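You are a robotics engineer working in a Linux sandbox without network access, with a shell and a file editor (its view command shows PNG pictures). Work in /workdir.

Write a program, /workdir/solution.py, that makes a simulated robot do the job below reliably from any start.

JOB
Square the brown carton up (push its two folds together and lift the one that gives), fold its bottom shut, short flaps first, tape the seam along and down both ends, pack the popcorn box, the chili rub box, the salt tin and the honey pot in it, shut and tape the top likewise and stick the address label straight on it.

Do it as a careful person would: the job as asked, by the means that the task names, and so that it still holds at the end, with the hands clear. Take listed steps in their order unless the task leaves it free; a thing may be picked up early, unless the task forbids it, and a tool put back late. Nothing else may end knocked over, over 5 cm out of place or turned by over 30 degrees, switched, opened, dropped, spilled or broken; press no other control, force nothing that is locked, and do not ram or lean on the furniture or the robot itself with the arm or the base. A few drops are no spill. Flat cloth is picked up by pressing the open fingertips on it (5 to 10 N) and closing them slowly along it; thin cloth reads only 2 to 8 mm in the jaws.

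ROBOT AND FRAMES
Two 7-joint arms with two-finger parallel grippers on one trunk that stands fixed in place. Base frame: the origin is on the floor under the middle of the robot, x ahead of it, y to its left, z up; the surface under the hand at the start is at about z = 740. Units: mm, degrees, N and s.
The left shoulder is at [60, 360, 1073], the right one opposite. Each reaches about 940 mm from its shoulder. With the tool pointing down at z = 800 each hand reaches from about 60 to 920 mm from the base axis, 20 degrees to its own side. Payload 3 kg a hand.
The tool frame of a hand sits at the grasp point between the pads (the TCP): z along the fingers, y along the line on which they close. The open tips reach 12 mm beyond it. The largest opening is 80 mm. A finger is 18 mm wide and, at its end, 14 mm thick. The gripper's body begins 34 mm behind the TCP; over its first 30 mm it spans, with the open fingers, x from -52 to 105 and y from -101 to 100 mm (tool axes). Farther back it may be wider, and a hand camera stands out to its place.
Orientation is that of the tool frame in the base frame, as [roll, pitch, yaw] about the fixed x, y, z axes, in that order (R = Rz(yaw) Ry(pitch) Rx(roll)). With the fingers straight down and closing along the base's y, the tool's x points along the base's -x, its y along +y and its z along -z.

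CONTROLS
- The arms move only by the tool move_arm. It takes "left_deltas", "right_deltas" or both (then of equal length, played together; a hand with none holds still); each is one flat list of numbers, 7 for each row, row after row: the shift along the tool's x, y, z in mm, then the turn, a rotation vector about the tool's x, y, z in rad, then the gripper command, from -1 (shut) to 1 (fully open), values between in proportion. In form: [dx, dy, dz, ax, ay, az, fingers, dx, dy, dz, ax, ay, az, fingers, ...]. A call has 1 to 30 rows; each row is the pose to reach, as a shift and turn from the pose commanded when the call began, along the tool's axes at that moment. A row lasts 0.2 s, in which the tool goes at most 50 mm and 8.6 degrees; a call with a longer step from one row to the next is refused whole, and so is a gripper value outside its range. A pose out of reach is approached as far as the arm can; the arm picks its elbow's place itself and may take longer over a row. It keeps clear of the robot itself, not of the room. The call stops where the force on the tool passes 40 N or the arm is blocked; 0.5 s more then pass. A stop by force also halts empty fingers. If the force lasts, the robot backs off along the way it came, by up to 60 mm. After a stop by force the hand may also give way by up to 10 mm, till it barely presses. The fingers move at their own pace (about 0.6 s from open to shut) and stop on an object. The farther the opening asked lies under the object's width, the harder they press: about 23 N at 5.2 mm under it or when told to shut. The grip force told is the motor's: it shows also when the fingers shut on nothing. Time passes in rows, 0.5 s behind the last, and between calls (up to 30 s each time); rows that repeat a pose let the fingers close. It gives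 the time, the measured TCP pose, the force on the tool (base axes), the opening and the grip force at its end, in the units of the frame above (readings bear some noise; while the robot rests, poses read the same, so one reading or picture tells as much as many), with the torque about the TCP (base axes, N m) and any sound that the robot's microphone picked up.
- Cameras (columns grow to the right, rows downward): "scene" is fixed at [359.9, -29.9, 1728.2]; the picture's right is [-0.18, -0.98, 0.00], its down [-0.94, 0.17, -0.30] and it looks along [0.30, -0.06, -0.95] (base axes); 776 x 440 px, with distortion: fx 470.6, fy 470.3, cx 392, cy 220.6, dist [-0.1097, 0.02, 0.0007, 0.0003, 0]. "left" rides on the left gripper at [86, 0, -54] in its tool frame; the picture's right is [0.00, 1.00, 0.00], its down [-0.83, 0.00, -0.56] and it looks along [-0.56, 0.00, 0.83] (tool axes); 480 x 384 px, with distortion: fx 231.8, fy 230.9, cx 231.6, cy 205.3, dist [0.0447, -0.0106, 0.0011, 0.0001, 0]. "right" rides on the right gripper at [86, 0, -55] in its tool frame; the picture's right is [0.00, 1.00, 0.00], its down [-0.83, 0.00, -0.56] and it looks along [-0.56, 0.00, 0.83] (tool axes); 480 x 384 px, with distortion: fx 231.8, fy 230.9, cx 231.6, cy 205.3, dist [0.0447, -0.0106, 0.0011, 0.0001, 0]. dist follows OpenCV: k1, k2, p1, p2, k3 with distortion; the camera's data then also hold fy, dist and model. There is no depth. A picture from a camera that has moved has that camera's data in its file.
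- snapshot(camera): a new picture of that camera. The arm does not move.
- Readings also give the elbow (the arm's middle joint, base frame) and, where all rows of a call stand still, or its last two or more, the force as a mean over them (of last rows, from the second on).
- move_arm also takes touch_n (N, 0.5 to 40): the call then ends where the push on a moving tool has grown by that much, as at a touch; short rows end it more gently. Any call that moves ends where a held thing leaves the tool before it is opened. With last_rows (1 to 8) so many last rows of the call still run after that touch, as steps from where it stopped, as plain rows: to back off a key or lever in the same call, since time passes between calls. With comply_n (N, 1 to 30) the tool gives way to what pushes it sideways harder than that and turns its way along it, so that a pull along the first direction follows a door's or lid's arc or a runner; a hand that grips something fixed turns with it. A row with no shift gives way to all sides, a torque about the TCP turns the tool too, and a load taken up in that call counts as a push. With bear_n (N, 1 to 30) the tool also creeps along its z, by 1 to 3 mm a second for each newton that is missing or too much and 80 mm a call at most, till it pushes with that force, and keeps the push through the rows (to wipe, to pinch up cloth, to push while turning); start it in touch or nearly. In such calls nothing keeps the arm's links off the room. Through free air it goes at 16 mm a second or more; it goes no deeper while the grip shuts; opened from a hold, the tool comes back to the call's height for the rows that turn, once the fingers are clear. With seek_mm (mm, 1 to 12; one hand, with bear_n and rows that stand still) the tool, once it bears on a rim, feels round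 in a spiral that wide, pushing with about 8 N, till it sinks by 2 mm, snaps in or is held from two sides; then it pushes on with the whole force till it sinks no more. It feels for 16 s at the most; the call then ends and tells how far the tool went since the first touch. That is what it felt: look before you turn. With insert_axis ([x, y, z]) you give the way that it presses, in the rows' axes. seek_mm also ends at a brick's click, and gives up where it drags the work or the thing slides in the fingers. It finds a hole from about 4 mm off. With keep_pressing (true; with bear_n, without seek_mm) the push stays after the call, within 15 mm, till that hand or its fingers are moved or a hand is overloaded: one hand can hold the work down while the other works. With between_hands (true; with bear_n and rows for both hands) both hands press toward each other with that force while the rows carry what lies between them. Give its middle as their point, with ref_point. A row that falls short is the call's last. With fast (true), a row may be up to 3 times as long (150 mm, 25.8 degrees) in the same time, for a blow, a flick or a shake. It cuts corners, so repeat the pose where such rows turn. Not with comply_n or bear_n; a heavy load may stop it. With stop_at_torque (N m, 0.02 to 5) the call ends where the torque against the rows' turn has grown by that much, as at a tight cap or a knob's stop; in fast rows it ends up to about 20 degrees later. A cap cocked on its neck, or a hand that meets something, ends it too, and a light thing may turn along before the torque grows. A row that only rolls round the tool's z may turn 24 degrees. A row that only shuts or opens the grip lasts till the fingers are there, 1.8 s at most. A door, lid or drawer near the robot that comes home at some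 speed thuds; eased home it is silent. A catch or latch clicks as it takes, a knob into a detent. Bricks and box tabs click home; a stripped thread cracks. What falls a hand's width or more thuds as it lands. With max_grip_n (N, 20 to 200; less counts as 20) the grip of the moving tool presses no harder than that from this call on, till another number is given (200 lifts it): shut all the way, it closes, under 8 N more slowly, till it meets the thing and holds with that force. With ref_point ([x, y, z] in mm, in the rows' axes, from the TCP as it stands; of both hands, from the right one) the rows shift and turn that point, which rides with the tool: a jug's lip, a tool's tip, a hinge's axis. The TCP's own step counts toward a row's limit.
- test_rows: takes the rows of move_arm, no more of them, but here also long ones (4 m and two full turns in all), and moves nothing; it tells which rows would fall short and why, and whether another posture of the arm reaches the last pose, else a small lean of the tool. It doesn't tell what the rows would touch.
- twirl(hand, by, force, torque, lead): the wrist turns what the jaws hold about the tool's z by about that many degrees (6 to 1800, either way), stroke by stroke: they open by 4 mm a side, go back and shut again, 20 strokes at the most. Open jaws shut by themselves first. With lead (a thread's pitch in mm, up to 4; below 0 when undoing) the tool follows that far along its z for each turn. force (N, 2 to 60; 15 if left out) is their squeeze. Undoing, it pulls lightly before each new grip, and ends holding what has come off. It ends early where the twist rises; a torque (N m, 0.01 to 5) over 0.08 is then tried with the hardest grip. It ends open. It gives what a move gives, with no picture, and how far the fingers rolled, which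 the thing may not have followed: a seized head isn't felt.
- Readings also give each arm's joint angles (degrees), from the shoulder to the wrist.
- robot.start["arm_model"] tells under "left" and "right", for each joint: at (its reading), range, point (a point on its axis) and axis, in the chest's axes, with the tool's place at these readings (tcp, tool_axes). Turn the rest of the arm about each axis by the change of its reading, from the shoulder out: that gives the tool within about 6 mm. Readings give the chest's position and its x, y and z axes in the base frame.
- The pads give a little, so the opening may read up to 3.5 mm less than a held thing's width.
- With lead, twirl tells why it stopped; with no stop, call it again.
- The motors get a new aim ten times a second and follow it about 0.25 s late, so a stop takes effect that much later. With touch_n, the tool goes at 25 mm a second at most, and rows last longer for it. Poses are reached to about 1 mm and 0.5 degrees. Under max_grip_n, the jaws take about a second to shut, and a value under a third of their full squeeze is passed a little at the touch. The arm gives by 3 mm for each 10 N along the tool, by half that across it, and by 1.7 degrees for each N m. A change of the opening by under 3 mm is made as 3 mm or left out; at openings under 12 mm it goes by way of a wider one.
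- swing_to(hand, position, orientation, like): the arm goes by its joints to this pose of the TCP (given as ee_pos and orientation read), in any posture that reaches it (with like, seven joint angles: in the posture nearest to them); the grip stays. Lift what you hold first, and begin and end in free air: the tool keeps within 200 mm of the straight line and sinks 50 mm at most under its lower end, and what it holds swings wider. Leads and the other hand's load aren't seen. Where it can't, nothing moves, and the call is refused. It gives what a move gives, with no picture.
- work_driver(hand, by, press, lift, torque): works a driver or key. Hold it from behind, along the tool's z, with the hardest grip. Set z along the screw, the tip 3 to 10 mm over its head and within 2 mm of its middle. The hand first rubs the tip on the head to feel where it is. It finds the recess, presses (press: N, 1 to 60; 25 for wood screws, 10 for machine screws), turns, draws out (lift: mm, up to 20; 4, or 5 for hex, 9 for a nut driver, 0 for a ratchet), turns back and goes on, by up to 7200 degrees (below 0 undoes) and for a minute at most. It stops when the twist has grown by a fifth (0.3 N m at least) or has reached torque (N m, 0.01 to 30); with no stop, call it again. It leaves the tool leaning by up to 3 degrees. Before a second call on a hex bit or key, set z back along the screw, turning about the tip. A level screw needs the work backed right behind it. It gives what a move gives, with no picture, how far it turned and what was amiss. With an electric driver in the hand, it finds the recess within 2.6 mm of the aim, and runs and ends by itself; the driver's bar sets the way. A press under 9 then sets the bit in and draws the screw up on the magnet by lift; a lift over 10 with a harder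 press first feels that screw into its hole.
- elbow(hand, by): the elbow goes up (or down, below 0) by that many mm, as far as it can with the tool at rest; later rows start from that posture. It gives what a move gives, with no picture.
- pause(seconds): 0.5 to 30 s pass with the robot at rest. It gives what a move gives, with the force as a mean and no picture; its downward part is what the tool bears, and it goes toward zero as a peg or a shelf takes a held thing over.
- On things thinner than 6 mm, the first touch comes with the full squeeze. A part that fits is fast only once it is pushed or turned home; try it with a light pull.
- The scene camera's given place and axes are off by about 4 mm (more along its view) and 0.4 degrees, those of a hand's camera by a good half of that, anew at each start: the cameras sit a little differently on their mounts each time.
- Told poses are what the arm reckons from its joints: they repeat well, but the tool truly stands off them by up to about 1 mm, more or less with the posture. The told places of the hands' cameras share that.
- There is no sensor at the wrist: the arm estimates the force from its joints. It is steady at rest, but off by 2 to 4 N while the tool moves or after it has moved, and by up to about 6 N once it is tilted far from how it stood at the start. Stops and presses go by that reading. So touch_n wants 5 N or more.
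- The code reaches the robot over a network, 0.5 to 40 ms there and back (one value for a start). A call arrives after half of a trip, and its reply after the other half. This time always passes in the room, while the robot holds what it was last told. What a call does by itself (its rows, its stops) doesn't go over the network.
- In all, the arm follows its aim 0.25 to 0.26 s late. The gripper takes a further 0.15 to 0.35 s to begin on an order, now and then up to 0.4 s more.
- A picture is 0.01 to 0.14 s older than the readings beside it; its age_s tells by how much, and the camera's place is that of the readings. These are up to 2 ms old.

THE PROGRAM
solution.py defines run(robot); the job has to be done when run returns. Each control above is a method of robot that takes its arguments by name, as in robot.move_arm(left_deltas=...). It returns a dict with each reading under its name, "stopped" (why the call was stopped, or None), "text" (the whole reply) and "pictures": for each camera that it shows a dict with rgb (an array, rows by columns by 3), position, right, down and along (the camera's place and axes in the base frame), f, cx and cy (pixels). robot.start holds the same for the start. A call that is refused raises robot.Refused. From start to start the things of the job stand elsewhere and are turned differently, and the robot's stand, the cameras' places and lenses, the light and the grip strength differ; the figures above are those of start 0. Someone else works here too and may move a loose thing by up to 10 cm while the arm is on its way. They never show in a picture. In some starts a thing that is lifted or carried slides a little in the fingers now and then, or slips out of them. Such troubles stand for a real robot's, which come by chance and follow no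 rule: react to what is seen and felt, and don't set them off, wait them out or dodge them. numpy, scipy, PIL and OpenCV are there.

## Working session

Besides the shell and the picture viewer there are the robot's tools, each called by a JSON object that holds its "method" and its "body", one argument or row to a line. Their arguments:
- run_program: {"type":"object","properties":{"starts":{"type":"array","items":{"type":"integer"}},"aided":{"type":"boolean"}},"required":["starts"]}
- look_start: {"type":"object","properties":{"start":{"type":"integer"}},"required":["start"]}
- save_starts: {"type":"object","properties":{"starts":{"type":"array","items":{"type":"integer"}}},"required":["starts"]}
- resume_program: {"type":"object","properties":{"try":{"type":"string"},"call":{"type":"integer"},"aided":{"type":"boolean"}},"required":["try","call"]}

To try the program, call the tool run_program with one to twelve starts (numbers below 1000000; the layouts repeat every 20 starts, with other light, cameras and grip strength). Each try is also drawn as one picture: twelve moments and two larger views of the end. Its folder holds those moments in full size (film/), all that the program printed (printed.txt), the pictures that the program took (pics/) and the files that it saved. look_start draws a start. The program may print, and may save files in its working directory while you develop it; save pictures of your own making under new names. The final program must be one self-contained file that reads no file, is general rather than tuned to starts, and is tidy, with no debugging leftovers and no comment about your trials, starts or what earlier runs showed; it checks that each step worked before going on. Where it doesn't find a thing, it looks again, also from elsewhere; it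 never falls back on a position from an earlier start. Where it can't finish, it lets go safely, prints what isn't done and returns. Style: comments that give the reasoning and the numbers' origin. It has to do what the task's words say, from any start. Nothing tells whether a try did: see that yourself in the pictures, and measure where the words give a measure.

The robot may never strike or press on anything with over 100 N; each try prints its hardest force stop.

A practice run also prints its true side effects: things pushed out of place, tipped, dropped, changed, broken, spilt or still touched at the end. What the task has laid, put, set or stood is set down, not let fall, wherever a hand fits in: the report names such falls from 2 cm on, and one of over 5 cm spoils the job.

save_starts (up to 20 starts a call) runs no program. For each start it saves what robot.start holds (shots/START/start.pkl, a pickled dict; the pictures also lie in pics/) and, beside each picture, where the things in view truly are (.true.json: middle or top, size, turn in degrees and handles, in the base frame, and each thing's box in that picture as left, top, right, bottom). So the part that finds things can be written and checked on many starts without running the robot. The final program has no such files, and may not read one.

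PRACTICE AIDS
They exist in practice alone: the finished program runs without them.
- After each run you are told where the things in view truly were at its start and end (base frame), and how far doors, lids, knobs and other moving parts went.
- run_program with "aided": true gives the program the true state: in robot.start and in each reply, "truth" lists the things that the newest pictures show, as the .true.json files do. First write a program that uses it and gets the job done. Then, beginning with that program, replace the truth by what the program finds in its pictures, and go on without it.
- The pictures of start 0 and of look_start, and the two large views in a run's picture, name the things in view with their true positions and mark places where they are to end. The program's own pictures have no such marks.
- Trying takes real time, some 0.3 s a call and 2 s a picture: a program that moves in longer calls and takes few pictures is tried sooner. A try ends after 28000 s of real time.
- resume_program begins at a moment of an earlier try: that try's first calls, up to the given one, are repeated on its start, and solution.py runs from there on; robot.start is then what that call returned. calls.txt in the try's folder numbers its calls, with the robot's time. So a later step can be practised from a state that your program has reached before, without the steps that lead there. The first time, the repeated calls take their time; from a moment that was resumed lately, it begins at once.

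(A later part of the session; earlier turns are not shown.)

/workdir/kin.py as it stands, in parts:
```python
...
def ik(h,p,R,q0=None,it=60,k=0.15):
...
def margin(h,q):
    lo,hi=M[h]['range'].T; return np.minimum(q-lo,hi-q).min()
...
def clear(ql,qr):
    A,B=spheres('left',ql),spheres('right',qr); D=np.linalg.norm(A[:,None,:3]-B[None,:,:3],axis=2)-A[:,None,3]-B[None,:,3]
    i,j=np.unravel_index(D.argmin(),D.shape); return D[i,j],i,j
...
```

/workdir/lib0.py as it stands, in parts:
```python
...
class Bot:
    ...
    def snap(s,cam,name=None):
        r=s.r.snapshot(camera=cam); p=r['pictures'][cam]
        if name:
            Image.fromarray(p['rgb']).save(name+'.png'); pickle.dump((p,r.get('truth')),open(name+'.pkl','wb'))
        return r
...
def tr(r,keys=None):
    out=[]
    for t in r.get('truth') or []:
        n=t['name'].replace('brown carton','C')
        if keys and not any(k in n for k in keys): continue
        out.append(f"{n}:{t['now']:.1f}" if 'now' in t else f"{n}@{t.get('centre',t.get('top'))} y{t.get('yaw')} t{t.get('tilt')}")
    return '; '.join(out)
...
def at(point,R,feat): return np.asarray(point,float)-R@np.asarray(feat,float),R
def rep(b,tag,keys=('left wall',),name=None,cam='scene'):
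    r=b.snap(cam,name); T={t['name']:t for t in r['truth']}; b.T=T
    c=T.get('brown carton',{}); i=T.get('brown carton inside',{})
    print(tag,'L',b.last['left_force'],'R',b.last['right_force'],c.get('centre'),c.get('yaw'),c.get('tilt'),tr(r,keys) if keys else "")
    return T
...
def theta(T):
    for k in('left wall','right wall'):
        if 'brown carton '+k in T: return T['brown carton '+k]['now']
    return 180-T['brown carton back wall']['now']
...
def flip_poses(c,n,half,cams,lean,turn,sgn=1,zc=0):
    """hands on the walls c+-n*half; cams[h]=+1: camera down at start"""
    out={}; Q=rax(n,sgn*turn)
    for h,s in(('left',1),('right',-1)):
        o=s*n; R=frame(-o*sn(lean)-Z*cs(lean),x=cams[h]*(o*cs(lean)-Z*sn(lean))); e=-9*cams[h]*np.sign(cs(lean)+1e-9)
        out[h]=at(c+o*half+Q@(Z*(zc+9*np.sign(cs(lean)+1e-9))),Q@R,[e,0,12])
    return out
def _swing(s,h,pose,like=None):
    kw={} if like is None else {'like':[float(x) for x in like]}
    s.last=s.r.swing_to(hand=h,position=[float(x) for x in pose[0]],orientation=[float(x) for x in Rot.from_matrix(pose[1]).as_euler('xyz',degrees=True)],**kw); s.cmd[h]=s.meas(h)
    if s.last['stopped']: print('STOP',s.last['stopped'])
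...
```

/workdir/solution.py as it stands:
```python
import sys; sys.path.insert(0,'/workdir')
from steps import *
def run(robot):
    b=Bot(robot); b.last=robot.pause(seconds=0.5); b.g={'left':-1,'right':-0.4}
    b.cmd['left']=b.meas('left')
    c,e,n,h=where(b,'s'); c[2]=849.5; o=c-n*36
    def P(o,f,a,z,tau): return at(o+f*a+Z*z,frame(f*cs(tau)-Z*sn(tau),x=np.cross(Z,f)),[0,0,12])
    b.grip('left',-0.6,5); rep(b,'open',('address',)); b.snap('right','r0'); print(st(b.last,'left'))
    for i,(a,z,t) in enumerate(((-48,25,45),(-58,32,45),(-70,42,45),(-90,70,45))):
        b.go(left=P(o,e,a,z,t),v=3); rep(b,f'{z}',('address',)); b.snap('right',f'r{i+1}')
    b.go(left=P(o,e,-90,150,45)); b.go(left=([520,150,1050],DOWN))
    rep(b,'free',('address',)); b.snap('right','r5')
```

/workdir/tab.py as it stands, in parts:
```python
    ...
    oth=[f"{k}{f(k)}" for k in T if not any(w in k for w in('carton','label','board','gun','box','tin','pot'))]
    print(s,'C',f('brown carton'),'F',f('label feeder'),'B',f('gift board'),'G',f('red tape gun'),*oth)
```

```bash
mkdir -p /workdir/src && cd /workdir/src && cat > a_base.py <<'E'
from collections import namedtuple

import cv2
import numpy as np
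from scipy.spatial.transform import Rotation, Slerp

# ---------------------------------------------------------------------------- geometry
HANDS = ("left", "right")
X, Y, Z = np.eye(3)
TABLE = 740.0


def cs(angle):
    return np.cos(np.radians(angle))


def sn(angle):
    return np.sin(np.radians(angle))


def level(heading):
    """The level unit vector with this heading."""
    return np.array([cs(heading), sn(heading), 0.0])


def point(xy, z):
    return np.array([xy[0], xy[1], z], float)


def unit(v):
    return np.asarray(v, float) / np.linalg.norm(v)


def turned(axis, angle):
    return Rotation.from_rotvec(unit(axis) * np.radians(angle)).as_matrix()


def frame(z, x):
    """Tool axes with the fingers along z and the camera's side as near to x as can be."""
    z = unit(z)
    x = unit(x - z * (x @ z))
    return np.column_stack([x, np.cross(z, x), z])


def leaning(side, lean):
    """Fingers down, the wrist leaning by `lean` toward `side`, the camera on that side."""
    return frame(-side * sn(lean) - Z * cs(lean), side * cs(lean) - Z * sn(lean))


def placed(feature, where, axes):
    """The tool pose that brings `feature` (tool frame) to `where`."""
    return where - axes @ np.asarray(feature, float), axes


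def sides(left):
    """Each hand with the side that it works from."""
    return (("left", left), ("right", -left))


# Places on the hand. The tips are 12 mm beyond the TCP and a finger is 18 mm wide.
TIP = (0, 0, 12)
INNER_EDGE = (-9, 0, 12)
OUTER_EDGE = (9, 0, 12)
DOWN = leaning(-X, 0)


class Trouble(Exception):
    """A step did not go as it should."""


# ---------------------------------------------------------------------------- moving
class Arms:
    """Moves the hands through poses given in the base frame."""

    def __init__(self, robot):
        self.robot, self.now = robot, robot.start
        self.aim = {hand: self.pose(hand) for hand in HANDS}
        self.opening = {hand: 80.0 for hand in HANDS}

    def pose(self, hand):
        axes = Rotation.from_euler("xyz", self.now[hand + "_orientation"], degrees=True)
        return np.array(self.now[hand + "_ee_pos"], float), axes.as_matrix()

    def force(self, hand):
        return np.array(self.now[hand + "_force"], float)

    def width(self, hand):
        return self.now[hand + "_width"]

    def joints(self, hand):
        return np.array(self.now[hand + "_joint angles"], float)

    def go(self, *stations, step=45, turn=8, rows=1, jaws=None, **options):
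        """Straight lines through stations ({hand: pose}), by at most `step` mm and `turn`
        degrees a row. Returns whether a touch that was asked for ended the move."""
        self.opening.update(jaws or {})
        paths = {hand: [] for station in stations for hand in station}
        at = {hand: self.aim[hand] for hand in paths}
        for station in stations:
            count = rows
            for hand, (p, axes) in station.items():
                angle = np.degrees(Rotation.from_matrix(at[hand][1].T @ axes).magnitude())
                need = max(np.linalg.norm(p - at[hand][0]) / step, angle / turn)
                count = max(count, int(np.ceil(need)))
            for hand, (p0, axes0) in at.items():
                p1, axes1 = at[hand] = station.get(hand, at[hand])
                between = Slerp([0, 1], Rotation.from_matrix([axes0, axes1]))
                paths[hand] += [(p0 + (p1 - p0) * k, between(k).as_matrix())
                                for k in np.linspace(0, 1, count + 1)[1:]]
        total = len(next(iter(paths.values())))
        return any(self.play({hand: path[first:first + 30] for hand, path in paths.items()}, options)
                   for first in range(0, total, 30))

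    def play(self, paths, options):
        deltas = {}
        for hand, path in paths.items():
            p0, axes0 = self.aim[hand]
            deltas[hand + "_deltas"] = [
                float(value) for p, axes in path
                for value in (*axes0.T @ (p - p0), *Rotation.from_matrix(axes0.T @ axes).as_rotvec(),
                              self.opening[hand] / 40 - 1)]
            self.aim[hand] = path[-1]
        self.now = self.robot.move_arm(**deltas, **options)
        stopped = self.now["stopped"] or ("out of reach" if "out of reach" in self.now["text"] else None)
        if not stopped:
            return False
        self.settle()
        if "touch_n" in options and "touch" in stopped:
            return True
        raise Trouble("the move was stopped: " + stopped)

    def settle(self):
        """After a stop the robot's aim is where it stands, no longer where it was sent."""
        self.aim = {hand: self.pose(hand) for hand in HANDS}

    def shift(self, **by):
        self.go({hand: (self.aim[hand][0] + d, self.aim[hand][1]) for hand, d in by.items()}, step=30)

    def grip(self, hand, opening):
        self.go({hand: self.aim[hand]}, rows=5, jaws={hand: opening})
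        return self.width(hand)

    def wait(self, seconds):
        self.now = self.robot.pause(seconds=seconds)

    def swing(self, hand, pose, like):
        orientation = Rotation.from_matrix(pose[1]).as_euler("xyz", degrees=True)
        self.now = self.robot.swing_to(hand=hand, position=pose[0].tolist(),
                                       orientation=orientation.tolist(), like=list(like))
        self.aim[hand] = self.pose(hand)
        if self.now["stopped"]:
            raise Trouble("the swing was stopped: " + self.now["stopped"])

    def feel(self, station, depths, push, enough):
        """Goes on through station(depth) till push() has grown by `enough` since the first
        depth, which is to be in free air. Returns that depth, or None if nothing resisted."""
        self.go(station(depths[0]), step=6)
        free = push()
        for depth in depths[1:]:
            self.go(station(depth), step=3)
            if push() - free >= enough:
                return depth
        return None
E
cat > c_job.py <<'E'


# ---------------------------------------------------------------------------- the job
SQUARING = Sleeve(np.array([560.0, -195.0]), -60.0, 2.0)
WORK = np.array([600.0, -240.0])
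FOLD_HEADING, TAPE_HEADING = 55.0, 10.0
FLIP_AT = np.array([620.0, -340.0])
GUN_REST = Thing(np.array([590.0, -705.0]), 0.0)
ROLLER = (-180.5, -32.5, 0)
Packing = namedtuple("Packing", "grip_offset pick_lean place_lean across floor")
PACKING = {"popcorn box": Packing(-8, 12, 20, 37, 747), "chili rub box": Packing(15, 18, 20, 9, 747),
           "salt tin": Packing(0, 16, 16, 44, 785), "honey pot": Packing(0, 12, 12, -10, 779)}


class Job:
    def __init__(self, robot):
        self.arms = Arms(robot)
        self.sight = Sight(robot)
        self.sleeve = self.box = self.gun_home = None

    # ------------------------------------------------------------------ looking
    def watch(self, target, bearing=90):
        self.arms.go({hand: (target + 135 * side + 290 * Z, leaning(side, 12))
                      for hand, side in sides(level(bearing))}, jaws={"left": 80, "right": 80})
        return [self.sight.picture(hand) for hand in HANDS]

    def see_sleeve(self, expected, bearing=90):
        middle = point(expected.fold, TABLE + 75 * sn(expected.ring)) + level(expected.yaw) * (110 + 75 * cs(expected.ring))
        self.sleeve = self.sight.sleeve(self.watch(middle, bearing), expected)
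        return self.sleeve

    def see_box(self, **change):
        expected = self.box._replace(**change)
        self.box = self.sight.box(self.watch(point(expected.centre, expected.rim + 10)), expected)
        return self.box

    # ------------------------------------------------------------------ the tape gun
    def take_gun(self, expected):
        arms = self.arms
        arms.go({"right": (point(expected.xy, 1000) - 20 * level(expected.yaw), leaning(-level(expected.yaw), 0))})
        gun = self.sight.gun([self.sight.picture("right")], expected)
        axes = leaning(-level(gun.yaw), 0)
        arms.go({"right": (point(gun.xy, 870), axes)}, jaws={"right": 60})
        gun = self.sight.gun([self.sight.picture("right")], gun)
        axes = leaning(-level(gun.yaw), 0)
        arms.go({"right": (point(gun.xy, 820), axes)}, {"right": (point(gun.xy, 769), axes)}, step=15)
        if not 17 < arms.grip("right", 0) < 26:
            raise Trouble("the tape gun's handle is not in the jaws")
        return gun

    def lay_gun(self, place, height):
        arms = self.arms
        axes = leaning(-level(place.yaw), 0)
        arms.go({"right": (point(place.xy, height), axes)}, {"right": (point(place.xy, 785), axes)}, step=25)
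        arms.go({"right": (point(place.xy, 769), axes)}, step=5)
        arms.grip("right", 60)
        arms.shift(right=140 * Z)

    def clear_gun(self):
        self.gun_home = self.take_gun(Thing(np.array([620.0, -570.0]), 0.0))
        self.arms.shift(right=16 * Z)
        self.lay_gun(GUN_REST, 785)

    # ------------------------------------------------------------------ squaring up
    def drag_sleeve(self):
        arms, sleeve = self.arms, self.sleeve
        middle = point(sleeve.fold, TABLE) + 185 * level(sleeve.yaw)
        goal = point(SQUARING.fold, TABLE) + 185 * level(SQUARING.yaw)

        def hand(k, height):
            yaw = sleeve.yaw + (SQUARING.yaw - sleeve.yaw) * k
            return {"right": placed(TIP, middle + (goal - middle) * min(1, 1.5 * k) + height * Z, leaning(level(yaw - 90), 0))}

        arms.shift(left=200 * Y)
        arms.go(hand(0, 60))
        height = arms.feel(lambda h: hand(0, h), (22, 12, 10, 8, 6, 4, 2), lambda: arms.force("right")[2], 9)
        if height is None:
            raise Trouble("the flat carton is not under the fingers")
        arms.go(*[hand(k / 6, height) for k in range(1, 7)], step=8, turn=2)
        arms.shift(right=150 * Z)

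    def pop_sleeve(self):
        arms, sleeve = self.arms, self.sleeve
        u, fold = level(sleeve.yaw), point(sleeve.fold, TABLE)

        def both(ring, squeeze, up=0, up_left=0):
            far = fold + u * (221 + 150 * cs(ring) - squeeze) + Z * (2 + 150 * (sn(ring) - sn(2)) + up)
            return {"left": placed(INNER_EDGE, fold + u * (squeeze - 1) + Z * (1.5 + up_left), leaning(-u, 0)),
                    "right": placed(OUTER_EDGE, far, leaning(-u, 0))}

        arms.go(both(2, -15, 120, 120), jaws={"left": 50, "right": 50})
        arms.go(both(2, -15), step=20)
        squeeze = arms.feel(lambda s: both(2, s), (-6, *range(4, 28, 2)),
                            lambda: (arms.force("right") - arms.force("left")) @ u / 2, 25)
        if squeeze is None:
            raise Trouble("the folds give no resistance")
        arms.go(*[both(ring, squeeze * k, -3) for ring, k in
                  ((5, 1), (10, 0.93), (20, 0.6), (30, 0.33), (40, 0.2), (47, 0.13))], rows=3)
        arms.go(both(30, 0), both(15, -4), both(10, -20), both(10, -20, 100, 100), rows=2)

    def overbend_sleeve(self):
        arms, sleeve = self.arms, self.sleeve
        u, fold = level(sleeve.yaw), point(sleeve.fold, TABLE)

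        def stop(ring, inward, up=0):
            inward += min(0, 70 * cs(ring) / sn(ring) - 26.5)
            return {"left": placed(INNER_EDGE, fold + u * (inward - 1) + Z * (6.2 + up), leaning(-u, 15))}

        def cradle(ring, outward, up=0):
            axes = frame(-u * sn(12) - Z * cs(12), np.cross(u, Z))
            drop = 80 * sn(12)
            along = 221 + 150 * cs(ring) + outward + np.clip(-drop * cs(ring) / sn(ring), 0, 10)
            return {"right": placed((0, -40, 12), fold + u * along + Z * (7 + 150 * sn(ring) - drop + up), axes)}

        arms.go({**stop(12, -12, 100), **cradle(12, 15, 100)}, jaws={"left": 50, "right": 80})
        arms.go({**stop(12, -12), **cradle(12, 15)}, step=15)
        arms.go(*[{**stop(ring, 2), **cradle(ring, -2, 1)} for ring in np.linspace(12, 92, 22)])
        arms.go(cradle(92, -2, -8), step=2)
        arms.go(stop(92, -15, 10), step=8)
        arms.go(stop(92, -60, 120), stop(92, -200, 250))
        arms.go(*[cradle(ring, -2, -8) for ring in np.linspace(92, 130, 14)])
        arms.wait(1)
        arms.go(*[cradle(ring, 0, up) for ring, up in ((125, -6), (115, -6), (105, -4), (95, 0), (85, 6), (75, 15))], rows=2)
        arms.go(cradle(75, 30, 100))

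    def stand_sleeve(self):
        arms, sleeve = self.arms, self.sleeve
        u, away = level(sleeve.yaw), level(sleeve.yaw + 90)
        wall = u * cs(sleeve.ring) + Z * sn(sleeve.ring)
        centre = point(sleeve.fold, TABLE + 2) + 110 * u + 75 * wall
        pinch = centre + 110 * u - 109 * away
        axes = frame(away * sn(65) - wall * cs(65), -away - wall)
        arms.go({"left": (np.array([520.0, 100.0, 1120.0]), leaning(Y, 0)),
                 "right": (pinch - 70 * axes[:, 2] + 200 * Z, axes)}, jaws={"right": 40})
        arms.go({"right": (pinch - 70 * axes[:, 2] + 40 * Z, axes)}, {"right": (pinch - 45 * axes[:, 2], axes)})
        arms.go({"right": (pinch, axes)}, step=12)
        if not 1 < arms.grip("right", 0) < 7:
            raise Trouble("the flap is not in the jaws")

        def carried(tilt, yaw, xy):
            turn = turned(Z, yaw) @ turned(-u, tilt)
            height = (75 * sn(sleeve.ring) + 3) * cs(tilt) + 129 * sn(tilt) + 1
            return {"right": (point(xy, TABLE + height) + turn @ (pinch - centre), turn @ axes)}

        upright = np.array([620.0, -280.0])
        arms.go(*[carried(90 * k, 0, centre[:2] + (upright - centre[:2]) * k) for k in np.linspace(0, 1, 16)[1:]])
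        yaw = FOLD_HEADING - 180 - sleeve.yaw
        arms.go(*[carried(90, yaw * k, upright + (WORK - upright) * k) for k in np.linspace(0, 1, 14)[1:]])
        arms.grip("right", 40)
        arms.shift(right=-60 * arms.aim["right"][1][:, 2] + 40 * Z)
        self.box = Box(WORK, FOLD_HEADING, sleeve.ring - 90, (0, 0), (0, 0), True)

    # ------------------------------------------------------------------ flaps
    def fold_short_flaps(self):
        arms, box = self.arms, self.box
        centre, across = point(box.centre, box.rim - 4), level(box.heading + 90)

        def both(inward, up, lean):
            station = {}
            for hand, end in sides(level(box.heading)):
                axes = frame(-end * sn(lean) - Z * cs(lean), across)
                finger = (0, -40 * np.sign(axes[:, 1] @ end), 12)
                station[hand] = placed(finger, centre + end * (109 - inward) + Z * up, axes)
            return station

        arms.go(both(-30, 130, 20), jaws={"left": 80, "right": 80})
        arms.go(both(-30, 40, 20), step=20)
        arms.go(*[both(*at) for at in ((5, 38, 20), (25, 28, 20), (32, 12, 18), (32, 0, 15), (24, -24, 8), (18, -28, 6))], rows=3)
        arms.wait(14)
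        arms.go(both(24, -24, 8), both(32, 0, 15), both(32, 45, 20), both(10, 130, 20), rows=2)

    def fold_long_flaps(self):
        arms, box = self.arms, self.box
        centre = point(box.centre, box.rim)
        flaps = dict(zip(HANDS, box.long_flaps))

        def on_edge(angle, lean, outward=0, up=0):
            station = {}
            for hand, side in sides(level(box.heading + 90)):
                at = max(angle, flaps[hand])
                edge = centre + side * (78.5 - 76 * sn(at) + outward) + Z * (76 * cs(at) + up)
                station[hand] = placed((-9, 0, -6), edge, leaning(side, lean))
            return station

        def on_face(inward, up):
            return {hand: placed(INNER_EDGE, centre + side * (77 - inward) + Z * up, leaning(side, 40))
                    for hand, side in sides(level(box.heading + 90))}

        flaps = {hand: min(angle, -10) for hand, angle in flaps.items()}
        arms.go(on_edge(-90, 20, 18, 80), jaws={"left": 80, "right": 80})
        arms.go(on_edge(-90, 20, 18), step=15)
        arms.go(*[on_edge(*at) for at in ((-70, 20), (-55, 22), (-40, 26), (-20, 32))],
                *[on_face(*at) for at in ((10, 55), (28, 47), (42, 35), (50, 24), (52, 17), (52, 9))], rows=3)
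        arms.wait(9)
        arms.go(on_face(30, 40), on_face(-30, 60), on_face(-40, 130), rows=2)

    def splay_long_flaps(self):
        arms, box = self.arms, self.box
        centre = point(box.centre, box.rim)

        def both(angle, up=0):
            station = {}
            for hand, side in sides(level(box.heading + 90)):
                axes = leaning(side, 20)
                inner = -side * cs(angle) + Z * sn(angle)
                on_flap = centre + 77 * side + 55 * (side * sn(angle) + Z * cs(angle))
                station[hand] = placed(TIP, on_flap + inner * (1.5 + 9 * abs(inner @ axes[:, 0])) + Z * up, axes)
            return station

        arms.go(both(0, 90), jaws={"left": 80, "right": 80})
        arms.go(both(-22, 50), both(-22), rows=4)
        arms.go(*[both(angle) for angle in (*range(0, 124, 15), 124)], rows=2)
        arms.wait(8)
        arms.go(both(110), both(90), both(60, 10), both(60, 110), rows=2)

    # ------------------------------------------------------------------ moving the carton
    def turn_box(self):
        arms, box = self.arms, self.box

        def both(k, half, up=0):
            centre = point(box.centre + (WORK - box.centre) * k, box.rim - 10 + up)
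            heading = box.heading + (TAPE_HEADING - box.heading) * k
            return {hand: placed(INNER_EDGE, centre + side * half, leaning(side, 28))
                    for hand, side in sides(level(heading + 90))}

        arms.go(both(0, 105, 110), jaws={"left": 80, "right": 80})
        arms.go(both(0, 95, 40), both(0, 95), both(0, 77), rows=3)
        arms.go(*[both(k / 8, 77) for k in range(1, 9)], rows=2)
        arms.go(both(1, 95), both(1, 110, 110), rows=2)

    def flip_box(self):
        arms, box = self.arms, self.box

        def both(xy, heading, up, half, lean, roll=0):
            across = level(heading + 90)
            turn, edge = turned(across, roll), np.sign(90.001 - lean)
            return {hand: placed((-9 * edge, 0, 12), point(xy, 869 + up) + side * half + turn @ Z * (9 * edge - 25),
                                 turn @ leaning(side, lean)) for hand, side in sides(across)}

        here, across = (box.centre, box.heading), level(box.heading + 90)
        arms.go(both(*here, 150, 130, 60), jaws={"left": 80, "right": 80})
        arms.go(both(*here, 0, 100, 75), step=30)
        half = arms.feel(lambda half: both(*here, 0, half, 75), (85, 77, 75, 73, 71, 69, 67),
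                         lambda: (arms.force("left") - arms.force("right")) @ across / 2, 13)
        if half is None:
            raise Trouble("the carton is not between the hands")
        arms.go(*[both(box.centre + (FLIP_AT - box.centre) * k, box.heading * (1 - k), 90 * min(1, 2 * k), half,
                       75 + 15 * max(0, 2 * k - 1)) for k in np.linspace(0, 1, 11)[1:]])
        arms.go(*[both(FLIP_AT, 0, 90, half, 90, roll) for roll in np.linspace(0, 180, 27)[1:]])
        arms.go(*[both(FLIP_AT, 0, 90 - 70 * k, half, 90 + 15 * k, 180) for k in np.linspace(0, 1, 6)[1:]])
        arms.go(both(FLIP_AT, 0, -66, half, 105, 180), step=18)
        arms.go(both(FLIP_AT, 0, -76, half, 105, 180), step=3)
        arms.go(both(FLIP_AT, 0, -76, 100, 105, 180), step=4)
        arms.go(both(FLIP_AT, 0, 10, 135, 105, 180))
        arms.go({hand: (point(FLIP_AT, 1040) + 230 * side, leaning(-X, 0)) for hand, side in sides(Y)})
        self.box = Box(FLIP_AT, 0.0, 0.0, (0, 0), (0, 0), False)

    def pull_box(self):
        arms, box = self.arms, self.box

        def hand(k, up=0):
            heading = box.heading + (FOLD_HEADING - box.heading) * k
            centre = point(box.centre + (WORK - box.centre) * k, box.rim + 60 + up)
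            return {"right": (centre - 77 * level(heading + 90), leaning(-level(heading), 0))}

        arms.shift(left=200 * Y)
        arms.go(hand(0, 70), jaws={"right": 40})
        arms.go(hand(0), step=15)
        if not 1 < arms.grip("right", 0) < 7:
            raise Trouble("the flap is not in the jaws")
        arms.go(*[hand(k / 12) for k in range(1, 13)])
        arms.grip("right", 40)
        arms.go(hand(1, 90))

    # ------------------------------------------------------------------ taping
    def tape_seam(self, gun_to):
        arms, box = self.arms, self.box
        top, run, left = point(box.centre, box.rim + 2), -level(box.heading), level(box.heading + 90)

        def hold_both(along, up):
            return {"left": placed(OUTER_EDGE, top + run * along + Z * up, frame(-Z * cs(20) - run * sn(20), run))}

        def hold_side(up, outward=0):
            return {"left": placed(OUTER_EDGE, top + left * (60 + outward) + run * outward + Z * up, leaning(left, 30))}

        def gun(along, up, tilt):
            tail = Z * cs(tilt) + run * sn(tilt)
            return {"right": placed(ROLLER, top + run * along + Z * up, frame(left, tail))}

        def weight():
            return arms.force("left")[2]

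        arms.shift(left=120 * Y)
        self.take_gun(GUN_REST)
        arms.go({"right": (point(GUN_REST.xy, 1000), DOWN), **hold_both(85, 130)}, step=30)
        arms.go(hold_both(85, 60), step=20)
        arms.feel(lambda up: hold_both(85, up), (12, -2, -4, -6, -8, -10, -12), weight, 14)
        carry = {"right": (np.array([520.0, -560.0, 1100.0]), DOWN)}
        hang = {"right": (np.array([520.0, -450.0, 1150.0]), gun(0, 0, 0)["right"][1])}
        arms.go(carry, hang, gun(-100, 130, -10), gun(-145, 40, -10))
        arms.go(gun(-135, -55, -10), step=15)
        self.mark("free")
        arms.go(gun(-119, -55, -10), step=3)
        self.mark("far")
        arms.go(*[gun(*at) for at in ((-119, -45, -10), (-119, -30, -10), (-119, -15, -10), (-119, -5, -10), (-122, 5, -10),
                                      (-120, 14, -10), (-112, 20, -5), (-104, 14, 0), (-104, 8, 0))], rows=3)
        self.mark("top")
        arms.go(gun(20, 8, 0), step=6)
        self.mark("mid")
        arms.go(hold_both(85, 20), step=6)
        arms.go(hold_both(150, 100), hold_side(80, 60), hold_side(25))
        arms.feel(hold_side, (12, -2, -4, -6, -8, -10, -12), weight, 14)
        self.mark("side")
        arms.go(*[gun(*at) for at in ((40, 8, 5), (60, 8, 10), (80, 10, 10), (100, 11, 10), (112, 12, 15), (122, 12, 15),
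                                      (132, 6, 30), (134, -5, 55), (128, -10, 62))], rows=3)
        self.mark("round")
        for at in ((118, -10, 62), (118, -58, 62), (119, -58, 50), (120, -58, 42), (121, -58, 36), (123, -58, 30),
                   (123, -63, 30), (140, -63, 30), (180, -40, 30)):
            arms.go(gun(*at), step=4, turn=3)
            self.mark(at)
        arms.go(gun(170, 90, 10))
        arms.go({**hang, **hold_side(120)})
        arms.go(carry)
        self.mark("cut")
        self.lay_gun(gun_to, 1000)

    def mark(self, tag):
        pass

    # ------------------------------------------------------------------ packing
    def pack(self, name):
        arms, box, how, height = self.arms, self.box, PACKING[name], GOODS[name].height
        survey = {"left": (np.array([690.0, 85.0, 990.0]), frame(X * sn(15) - Z * cs(15), X))}
        arms.go(survey, jaws={"left": 80})
        thing = self.sight.good([self.sight.picture("left")], name, None)

        def at_thing(up):
            ahead = level(thing.yaw)
            return {"left": (point(thing.xy, BOARD + height - 4 + up) + ahead * how.grip_offset,
                             frame(ahead * sn(how.pick_lean) - Z * cs(how.pick_lean), ahead))}

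        def in_box(z):
            ahead = level(box.heading - 90)
            return {"left": (point(box.centre, z) + ahead * how.across,
                             frame(ahead * sn(how.place_lean) - Z * cs(how.place_lean), ahead))}

        arms.go(at_thing(70))
        thing = self.sight.good([self.sight.picture("left")], name, thing)
        arms.go(at_thing(35), at_thing(0), step=12)
        if abs(arms.grip("left", 0) - GOODS[name].width + 1.5) > 4:
            raise Trouble(f"the {name} is not in the jaws")
        arms.shift(left=(990 - arms.aim["left"][0][2]) * Z - 40 * X)
        arms.go(in_box(990))
        self.mark(name)
        arms.go(in_box(how.floor + height + 8), step=15)
        arms.go(in_box(how.floor + height - 8), step=2, touch_n=6)
        arms.grip("left", 80)
        arms.go(in_box(990), step=20)
        self.mark("packed")

    # ------------------------------------------------------------------ the label
    def stick_label(self):
        arms, box = self.arms, self.box
        arms.go({"left": (np.array([540.0, 110.0, 1010.0]), leaning(Y, 0)),
                 "right": (np.array([600.0, -560.0, 1050.0]), leaning(-Y, 0))})
        label = self.sight.label([self.sight.picture("left")])
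        slant = turned(Y, -max(0, 5 - label.yaw))

        def hand(origin, heading, along, up, tilt):
            ahead = level(heading)
            axes = frame(ahead * cs(tilt) - Z * sn(tilt), level(heading + 90))
            return {"left": placed(TIP, origin + ahead * along + Z * up, axes @ slant.T)}

        end = point(label.xy, FEEDER) - 57 * level(label.yaw)
        arms.grip("left", 32)
        arms.swing("left", hand(end, label.yaw, -20, 140, 28)["left"], [50, 23, 0, 142, -125, 50, 75])
        arms.go(hand(end, label.yaw, -30, 50, 28))
        self.mark("label near")
        arms.go(hand(end, label.yaw, -22, 18, 28), step=15)
        arms.go(hand(end, label.yaw, 13, 7, 28), step=6)
        arms.grip("left", 0)
        self.mark("pinched")
        arms.go(*[hand(end, label.yaw, along, up, 28) for along, up in ((15, 15), (20, 35), (26, 60), (28, 90), (28, 150))], rows=4)
        spot = point(box.centre, box.rim + 2) - 36 * level(box.heading + 90)
        arms.go(hand(spot, box.heading, -14, 130, 28))
        self.mark("label over")
        arms.go(*[hand(spot, box.heading, *at) for at in ((-14, 78, 28), (-14, 68, 28), (-26, 54, 32), (-34, 40, 38),
                                                          (-39, 30, 42), (-39, 22, 45))], step=4)
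        arms.grip("left", 16)
        arms.go(*[hand(spot, box.heading, along, up, 45) for along, up in ((-48, 25), (-58, 32), (-70, 42))], step=3)
        arms.go(hand(spot, box.heading, -90, 70, 45), hand(spot, box.heading, -90, 180, 45))
        arms.swing("left", (np.array([540.0, 50.0, 1100.0]), leaning(Y, 0)), [-20, 10, 0, 115, 0, 55, -105])

    # ------------------------------------------------------------------ all of it
    def run(self):
        self.see_sleeve(Sleeve(np.array([640.0, -80.0]), -97.0, 2.0))
        self.see_sleeve(self.sleeve, 150)
        self.clear_gun()
        for _ in range(3):
            self.see_sleeve(self.sleeve)
            if np.linalg.norm(self.sleeve.fold - SQUARING.fold) < 10 and abs(self.sleeve.yaw - SQUARING.yaw) < 3:
                break
            self.drag_sleeve()
            self.sleeve = SQUARING
        self.pop_sleeve()
        self.see_sleeve(self.sleeve._replace(ring=16))
        self.overbend_sleeve()
        self.see_sleeve(self.sleeve._replace(ring=78))
        self.stand_sleeve()
        self.see_box()
        self.close_and_tape(GUN_REST)
        self.flip_box()
        self.see_box()
        self.pull_box()
        self.see_box(centre=WORK, heading=FOLD_HEADING)
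        self.splay_long_flaps()
        self.see_box(long_flaps=(-70, -70))
        self.arms.go({"right": (np.array([600.0, -560.0, 1050.0]), leaning(-Y, 0))})
        for name in PACKING:
            self.pack(name)
        self.see_box()
        self.close_and_tape(self.gun_home)
        self.stick_label()
        self.see_box()

    def close_and_tape(self, gun_to):
        self.fold_short_flaps()
        self.see_box(skew=0, short_flaps=(88, 88))
        self.fold_long_flaps()
        self.see_box(long_flaps=(42, 42))
        self.turn_box()
        self.see_box(centre=WORK, heading=TAPE_HEADING)
        self.tape_seam(gun_to)
        self.see_box(long_flaps=(90, 90))


def run(robot):
    Job(robot).run()
E
cat > b_stub.py <<'E'


# ---------------------------------------------------------------------------- seeing
BOARD, FEEDER = 752.0, 815.0
Thing = namedtuple("Thing", "xy yaw")
Sleeve = namedtuple("Sleeve", "fold yaw ring")
Good = namedtuple("Good", "width depth height")
GOODS = {"popcorn box": Good(72, 50, 38), "chili rub box": Good(72, 46, 32),
         "salt tin": Good(53, 53, 40), "honey pot": Good(49, 49, 46)}


class Box(namedtuple("Box", "centre heading skew short_flaps long_flaps bottom_up")):
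    @property
    def rim(self):
        return 922.5 if self.bottom_up else 847.5


class Sight:
    def __init__(self, robot):
        self.robot = robot

    def picture(self, camera):
        return self.robot.snapshot(camera=camera)["pictures"][camera]
E
cat > ../devtail.py <<'E'


# ======================================================================== development only
import sys, pickle, traceback
sys.path.insert(0, '/workdir')
import dev
dev.patch(globals())
E
cat > ../dev.py <<'E'
"""dev harness: truth eyes, logging, data capture"""
import numpy as np, pickle, cv2, traceback, time, os, sys
import kin
C='brown carton'
def hd(a): return np.array([np.cos(np.radians(a)),np.sin(np.radians(a)),0.])
def wrap(a,p=360): return (a+p/2)%p-p/2
def ring(T):
    for k in('left wall','right wall'):
        if f'{C} {k}' in T: return T[f'{C} {k}']['now']
    return 180-T[f'{C} back wall']['now']
def t_sleeve(T):
    th=ring(T)
    if C in T: yaw=T[C]['yaw']; A=np.array(T[C]['centre'])-110*hd(yaw)
    else:
        w=T[f'{C} back wall']; yaw=np.degrees(np.arctan2(-w['axis'][1],-w['axis'][0]))-90; A=np.array(w['centre'])-(110+150*np.cos(np.radians(th)))*hd(yaw)
    return A[:2],yaw,th
def t_box(T,h0):
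    f=T[C]; yaw=f['yaw']; th=ring(T); c=np.array(f['centre'],float)
    w=[T[k] for k in(f'{C} left wall',f'{C} right wall',f'{C} back wall') if k in T][0]
    s=np.sign(np.cross(hd(yaw),np.array(w['centre'])-c)[2]); cen=c+75*hd(yaw+s*th)+1.75*hd(yaw+s*90)
    up=f['centre'][2]>830; h=h0+wrap(yaw-h0,180); same=abs(wrap(yaw-h))<90; e='bottom' if up else 'top'
    g=lambda k: T.get(f'{C} {k} {e} flap',{}).get('now',np.nan)
    sh=(g('right'),g('left')) if same else (g('left'),g('right'))
    lo=(g('back'),g('front')) if (s>0)==same else (g('front'),g('back'))
    return cen[:2],h,s*(th-90),sh,lo,up
def t_gun(T):
    g=T['red tape gun']; y=g['yaw']; return (np.array(g['centre'])-39*hd(y)-18*hd(y+90))[:2],y
def t_thing(T,name):
    g=T[name]; return np.array(g['centre'][:2],float),wrap(g['yaw']+90,180)
def fmt(x):
    if isinstance(x,(tuple,list,np.ndarray)): return '('+','.join(fmt(v) for v in x)+')'
    if isinstance(x,(bool,np.bool_,str)) or x is None: return str(x)
    return f'{x:.1f}'.rstrip('0').rstrip('.')
LOG=[]; TRUTH=os.path.exists('/workdir/use_truth')
def log(*a):
    with open('log.txt','a') as f: print(*a,file=f)
def patch(G):
    Sight,Arms,Job=G['Sight'],G['Arms'],G['Job']; S={'n':0,'T':{},'calls':0}
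    truth_mode=G.get('USE_TRUTH',False)
    def picture(self,camera):
        r=self.robot.snapshot(camera=camera); S['calls']+=1; p=dict(r['pictures'][camera]); p['truth']={t['name']:t for t in r.get('truth') or []}; p['camera']=camera
        p['q']={h:S['job'].arms.joints(h) for h in('left','right')}; p['tool']={h:S['job'].arms.pose(h) for h in('left','right')}
        return p
    def save(kind,pics,**kw):
        P=[]
        for p in pics:
            p=dict(p); p['png']=cv2.imencode('.png',p.pop('rgb')[...,::-1])[1]; P.append({k:v for k,v in p.items() if k in('png','truth','camera','q','tool','position','right','down','along','f','fy','cx','cy','dist')})
        pickle.dump(dict(kind=kind,pics=P,**kw),open(f"d{S['n']:03d}_{kind}.pkl",'wb')); S['n']+=1
    def merged(self,pics,need):
        T={}
        for p in pics: T.update(p['truth'])
        if need not in T and S['aided']:
            T={**{t['name']:t for t in self.robot.snapshot(camera='scene').get('truth') or []},**T}; S['calls']+=1
        return T
    def wrapf(kind,tf,make,need):
        real=getattr(Sight,kind,None)
        def f(self,pics,*args):
            T=merged(self,pics,need(args)) if truth_mode else {k:v for p in pics for k,v in p['truth'].items()}
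            try: t=make(*tf(T,args))
            except (KeyError,IndexError): t=None
            if t is not None and kind=='box':
                e=args[0]; fill=lambda a,b: tuple(y if np.isnan(x) else x for x,y in zip(a,b)); t=t._replace(short_flaps=fill(t.short_flaps,e.short_flaps),long_flaps=fill(t.long_flaps,e.long_flaps))
            save(kind,pics,args=[tuple(a) if isinstance(a,tuple) else a for a in args],true=None if t is None else tuple(t),T=T)
            if truth_mode: out=t
            else: t0=time.time(); out=real(self,pics,*args)
            log(f"[{S['calls']}] d{S['n']-1} {kind}",args[0] if kind=='good' else '',fmt(out),'' if truth_mode else f'TRUE {fmt(t)} {time.time()-t0:.1f}s')
            if kind in('box','sleeve'): log('      q',fmt(S['job'].arms.joints('left').round()),fmt(S['job'].arms.joints('right').round()),'aimerr',[fmt(S['job'].arms.aim[h][0]-S['job'].arms.pose(h)[0]) for h in('left','right')])
            return out
        setattr(Sight,kind,f)
    Sight.picture=picture
    wrapf('sleeve',lambda T,a:t_sleeve(T),G['Sleeve'],lambda a:C)
    wrapf('box',lambda T,a:t_box(T,a[0].heading),G['Box'],lambda a:C)
    wrapf('gun',lambda T,a:t_gun(T),G['Thing'],lambda a:'red tape gun')
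    wrapf('good',lambda T,a:t_thing(T,a[0]),G['Thing'],lambda a:a[0])
    wrapf('label',lambda T,a:t_thing(T,'address label'),G['Thing'],lambda a:'address label')
    play=Arms.play
    def play2(self,paths,options):
        Q={h:self.joints(h) for h in('left','right')}; w=(999,0,0,0); n=len(next(iter(paths.values())))
        for k in list(range(0,n,2))+[n-1]:
            for h,P in paths.items(): Q[h],_=kin.ik(h,*P[k],Q[h],it=4)
            w=min(w,kin.clear(Q['left'],Q['right'])+(k,))
        fr=[f for f in traceback.extract_stack() if f.filename==G['run'].__code__.co_filename and f.name not in('go','<genexpr>','feel','shift','grip')][-1]; at=f'{fr.name}:{fr.lineno}'
        if w[0]<12: log(f'   CLEAR {w[0]:.0f} L{w[1]} R{w[2]} row {w[3]}/{n} {at}')
        S['calls']+=1
        try: return play(self,paths,options)
        finally:
            t=self.now['text']; extra=[l for l in t.split('\n') if any(w in l.lower() for w in('sound','heard','thud','click','slip','reach','left the'))]
            if self.now['stopped'] or extra: log(f"   [{S['calls']}] {at} STOP",self.now['stopped'],extra)
            m=min(kin.margin(h,self.joints(h)) for h in paths)
            if m<2: log(f'   LIMIT {at}',[fmt(self.joints(h).round()) for h in paths])
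    Arms.play=play2
    for nm in('wait','swing'):
        def mk(f):
            def g(self,*a,**k): S['calls']+=1; return f(self,*a,**k)
            return g
        setattr(Arms,nm,mk(getattr(Arms,nm)))
    feel=Arms.feel
    def feel2(self,station,depths,push,enough):
        vals=[]
        def p(): vals.append(push()); return vals[-1]
        d=feel(self,station,depths,p,enough); log('   feel',sys._getframe(1).f_code.co_name,d,fmt(np.array(vals[1:])-vals[0])); return d
    Arms.feel=feel2
    def mark(self,tag):
        a=self.arms; log(f"   [{S['calls']}] {tag} L",fmt(a.force('left')),'R',fmt(a.force('right')),'w',a.width('left'),a.width('right'))
        if tag in G.get('SHOOT',()):
            pics=[self.sight.picture(h) for h in('left','right')]; T={k:v for p in pics for k,v in p['truth'].items()}; save('mark',pics,tag=tag,T=T)
            for h,names in(('right',('red tape gun',)),('left',('address label','popcorn box','chili rub box','salt tin','honey pot'))):
                p,R=a.pose(h)
                for n in names:
                    if n in T and np.linalg.norm(T[n]['centre']-p)<70: log('      in hand',n,fmt(R.T@(T[n]['centre']-p)),T[n].get('yaw'),T[n].get('tilt'))
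    Job.mark=mark
    init=Job.__init__
    def init2(self,robot): S['job']=self; S['aided']='truth' in robot.start; init(self,robot)
    Job.__init__=init2
    run0=G['run']
    def run(robot):
        t0=time.time()
        try: (G.get('experiment') or run0)(robot)
        except Exception as e:
            log(traceback.format_exc()); print('EXC',repr(e)[:200],[f'{f.name}:{f.lineno}' for f in traceback.extract_tb(e.__traceback__)][2:4])
        log('real',round(time.time()-t0),'cpu',round(time.process_time()))
    run.__code__=run.__code__.replace(co_filename=run0.__code__.co_filename) if False else run.__code__
    G['run_dev']=run
E
cat >> ../devtail.py <<'E'
_run = run_dev


def run(robot):
    _run(robot)
E
cd ..; cat > mk.sh <<'E'
#!/bin/bash
# mk.sh truth|dev|final [extra.py]
cd /workdir
B=src/b_see.py; [ -f $B ] || B=src/b_stub.py
cat src/a_base.py $B src/c_job.py > solution.py
[ "$1" = final ] && exit 0
[ "$1" = truth ] && echo "USE_TRUTH = True" >> solution.py
[ -n "$2" ] && cat $2 >> solution.py
cat devtail.py >> solution.py
python -c "import ast;ast.parse(open('solution.py').read())"
E
chmod +x mk.sh; echo "SHOOT=('free','cut','label over','label near','packed','popcorn box','chili rub box','salt tin','honey pot')" > x_shoot.py; ./mk.sh truth x_shoot.py
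python - <<'E'
import sys; sys.path.insert(0,'/workdir')
import solution as s, lib0, numpy as np
u=lib0.hd(-60); Z=lib0.Z
print(np.abs(lib0.frame(-lib0.sn(12)*u-lib0.cs(12)*Z,y=-u)-s.frame(-u*s.sn(12)-Z*s.cs(12),np.cross(u,Z))).max())
d=-lib0.hd(10); print(np.abs(lib0.gun(np.zeros(3),d,30)[1]-s.frame(s.level(100),Z*s.cs(30)+d*s.sn(30))).max())
print(np.abs(lib0.rz(30)@lib0.DOWN-s.leaning(s.level(-60-90),0)).max())
ax=s.frame(s.X*s.cs(28)-Z*s.sn(28),s.Y); print((ax@s.turned(s.Y,-20).T)[:,2])
n=lib0.Y; P=lib0.flip_poses(np.zeros(3),n,71,{'left':1,'right':1},105,180,1,-25)['left']; print(P[0], s.placed((9,0,12),n*71+s.turned(n,180)@Z*(-34),s.turned(n,180)@s.leaning(n,105))[0])
E
```

```text
1.1102230246251565e-16
1.1102230246251565e-16
0.0
[ 0.82969934  0.34202014 -0.44115896]
[-3.47952724e-15  8.49204813e+01  2.84124961e+01] [-3.47952724e-15  8.49204813e+01  2.84124961e+01]
```

{"method": "run_program", "body": {
  "starts": [0],
  "aided": true
}}

```text
start 0: the program ran to its end; ended at 49 s after 30 calls; force stops 0; side effects: none; picture: runs/056_start0/film.png
truly, at the start (base frame, mm): brown carton middle [613.0, -196.0, 742.0], turned -108.0 degrees; popcorn box middle [704.0, 40.0, 771.0], turned -89.0 degrees; brown carton inside top [568.0, -181.0, 818.0], turned -108.0 degrees; chili rub box middle [703.0, 146.0, 768.0], turned -89.0 degrees; salt tin middle [800.0, 45.0, 772.0], turned -89.0 degrees; honey pot middle [799.0, 145.0, 775.0], turned -89.0 degrees; address label middle [541.0, 80.0, 815.0], turned -101.0 degrees; brown carton back wall middle [568.0, -339.0, 751.0], turned to 178.0 degrees (shut 90.0, open 0.0); brown carton back bottom flap middle [481.0, -311.0, 751.0], turned to 0.0 degrees (shut 90.0, open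 0.0); brown carton back top flap middle [655.0, -366.0, 751.0], turned to 0.0 degrees (shut 90.0, open 0.0); label feeder middle [566.0, 75.0, 777.0], turned -101.0 degrees; gift board middle [752.0, 94.0, 746.0], turned -89.0 degrees; brown carton front bottom flap middle [526.0, -168.0, 742.0], turned to 0.0 degrees (shut 90.0, open 0.0); brown carton left wall middle [624.0, -162.0, 748.0], turned to 2.0 degrees (shut 90.0, open 0.0); brown carton front top flap middle [700.0, -223.0, 742.0], turned to 0.0 degrees (shut 90.0, open 0.0); brown carton left bottom flap middle [541.0, -136.0, 748.0], turned to 0.0 degrees (shut 90.0, open 0.0)
truly, at the end (base frame, mm): brown carton middle [628.0, -279.0, 742.0], turned -79.0 degrees; popcorn box middle [704.0, 40.0, 771.0], turned -89.0 degrees; brown carton inside top [581.0, -288.0, 818.0], turned -79.0 degrees; chili rub box middle [703.0, 146.0, 768.0], turned -89.0 degrees; salt tin middle [800.0, 45.0, 772.0], turned -89.0 degrees; honey pot middle [799.0, 145.0, 775.0], turned -89.0 degrees; address label middle [541.0, 80.0, 815.0], turned -101.0 degrees; brown carton left wall middle [621.0, -245.0, 748.0], turned to 2.0 degrees (shut 90.0, open 0.0); brown carton back wall middle [656.0, -426.0, 751.0], turned to 178.0 degrees (shut 90.0, open 0.0); brown carton right wall middle [663.0, -461.0, 744.0], turned to 2.0 degrees (shut 90.0, open 0.0); brown carton left top flap middle [707.0, -228.0, 748.0], turned to 0.0 degrees (shut 90.0, open 0.0); brown carton right bottom flap middle [577.0, -478.0, 744.0], turned to -0.0 degrees (shut 90.0, open 0.0); brown carton back bottom flap middle [567.0, -444.0, 751.0], turned to 0.0 degrees (shut 90.0, open 0.0); brown carton front top flap middle [717.0,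 -262.0, 742.0], turned to 0.1 degrees (shut 90.0, open 0.0); brown carton right top flap middle [749.0, -444.0, 744.0], turned to -0.0 degrees (shut 90.0, open 0.0); brown carton back top flap middle [746.0, -409.0, 751.0], turned to 0.0 degrees (shut 90.0, open 0.0)
truly, parts that move: brown carton back wall turns from 90 (shut) to 0 (open) degrees: 178 at the start, 178 to 178 on the way, 178 at the end; brown carton back bottom flap turns from 90 (shut) to 0 (open) degrees: 0 at the start, 0 to 0 on the way, 0 at the end; brown carton back top flap turns from 90 (shut) to 0 (open) degrees: 0 at the start, 0 to 0 on the way, 0 at the end; brown carton front bottom flap turns from 90 (shut) to 0 (open) degrees: 0 at the start, 0 to 0.1 on the way, 0.1 at the end; brown carton left wall turns from 90 (shut) to 0 (open) degrees: 2 at the start, 2 to 2 on the way, 2 at the end; brown carton front top flap turns from 90 (shut) to 0 (open) degrees: 0 at the start, 0 to 0.1 on the way, 0.1 at the end; brown carton left bottom flap turns from 90 (shut) to 0 (open) degrees: 0 at the start, 0 to 0 on the way, 0 at the end; brown carton left top flap turns from 90 (shut) to 0 (open) degrees: 0 at the start, 0 to 0 on the way, 0 at the end
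EXC Trouble('the move was stopped: out of reach') ['run:586', 'see_sleeve:215']
```

```bash
cd /workdir; cat runs/056_start0/log.txt | grep -v '^  File\|^    [a-z^]' | cut -c1-260
```

```text
[3] d0 sleeve  ((647,-91.4),-108,2) 
      q (20,35,25,79,-6,60,-47) (-2,5,-6,118,15,59,-106) aimerr ['(0.1,0,-0.2)', '(0.4,0.2,0.2)']
[7] d1 sleeve  ((646.3,-91.2),-107.5,2) 
      q (42,23,14,97,-14,50,33) (-1,26,2,87,6,78,-151) aimerr ['(-0.3,0,1.4)', '(-0.2,0.7,0.1)']
[9] d2 gun  ((619.7,-596.4),2) 
[11] d3 gun  ((619.7,-596.4),2) 
[21] d4 sleeve  ((647,-91.4),-108,2) 
      q (20,31,26,86,-5,57,-46) (-5,1,-3,123,14,59,-106) aimerr ['(-0,0.4,0.2)', '(0.2,1.4,-0.4)']
   feel drag_sleeve 8 (1.9,6.1,10.7)
   [30] watch:209 STOP None ['left hand out of reach, approached as far as the arm can: row 8 (row 8: the arm is stretched; short by 12.0 mm and 0.0 degrees)']
Traceback (most recent call last):
<run_path>.Trouble: the move was stopped: out of reach

real 100 cpu 1
```

```bash
cd /workdir; python - <<'E'
import re
s=open('src/c_job.py').read()
a=s.index('    def drag_sleeve'); b=s.index('    def pop_sleeve')
s=s[:a]+'''    def drag_sleeve(self):
        arms, sleeve = self.arms, self.sleeve
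        middle = point(sleeve.fold, TABLE) + 180 * level(sleeve.yaw)
        goal = point(SQUARING.fold, TABLE) + 180 * level(SQUARING.yaw)

        def both(k, up):
            u = level(sleeve.yaw + (SQUARING.yaw - sleeve.yaw) * k)
            centre = middle + (goal - middle) * k
            return {hand: placed(INNER_EDGE, centre + 130 * side + Z * (top + up), leaning(side, 10))
                    for (hand, side), top in zip(sides(-u), (8.7, 12.5))}

        arms.go(both(0, 60))
        up = arms.feel(lambda up: both(0, up), (10, -1, -2.5, -4, -5.5, -7),
                       lambda: (arms.force("left") + arms.force("right"))[2] / 2, 7)
        if up is None:
            raise Trouble("the flat carton is not under the fingers")
        arms.go(*[both(k / 6, up) for k in range(1, 7)], step=12, turn=3)
        arms.go(both(1, 120))

'''+s[b:]
s=s.replace('''    def watch(self, target, bearing=90):
''','''    def watch(self, target, bearing=90):
        to_shoulder = point(LEFT_SHOULDER, target[2]) - target - 135 * level(bearing)
        target = target + unit(to_shoulder) * max(0, np.linalg.norm(to_shoulder) - 775)
''').replace('WORK = np','LEFT_SHOULDER = np.array([60.0, 360.0])\nWORK = np')
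open('src/c_job.py','w').write(s)
E
./mk.sh truth x_shoot.py; cat > lg.sh <<'E'
#!/bin/bash
grep -v '^  File\|^    [a-zA-Z^~]\|^     *[~^]\|^Traceback' /workdir/runs/$1*/log.txt | cut -c1-${2:-200}
E
chmod +x lg.sh
```

```text
(no output)
```

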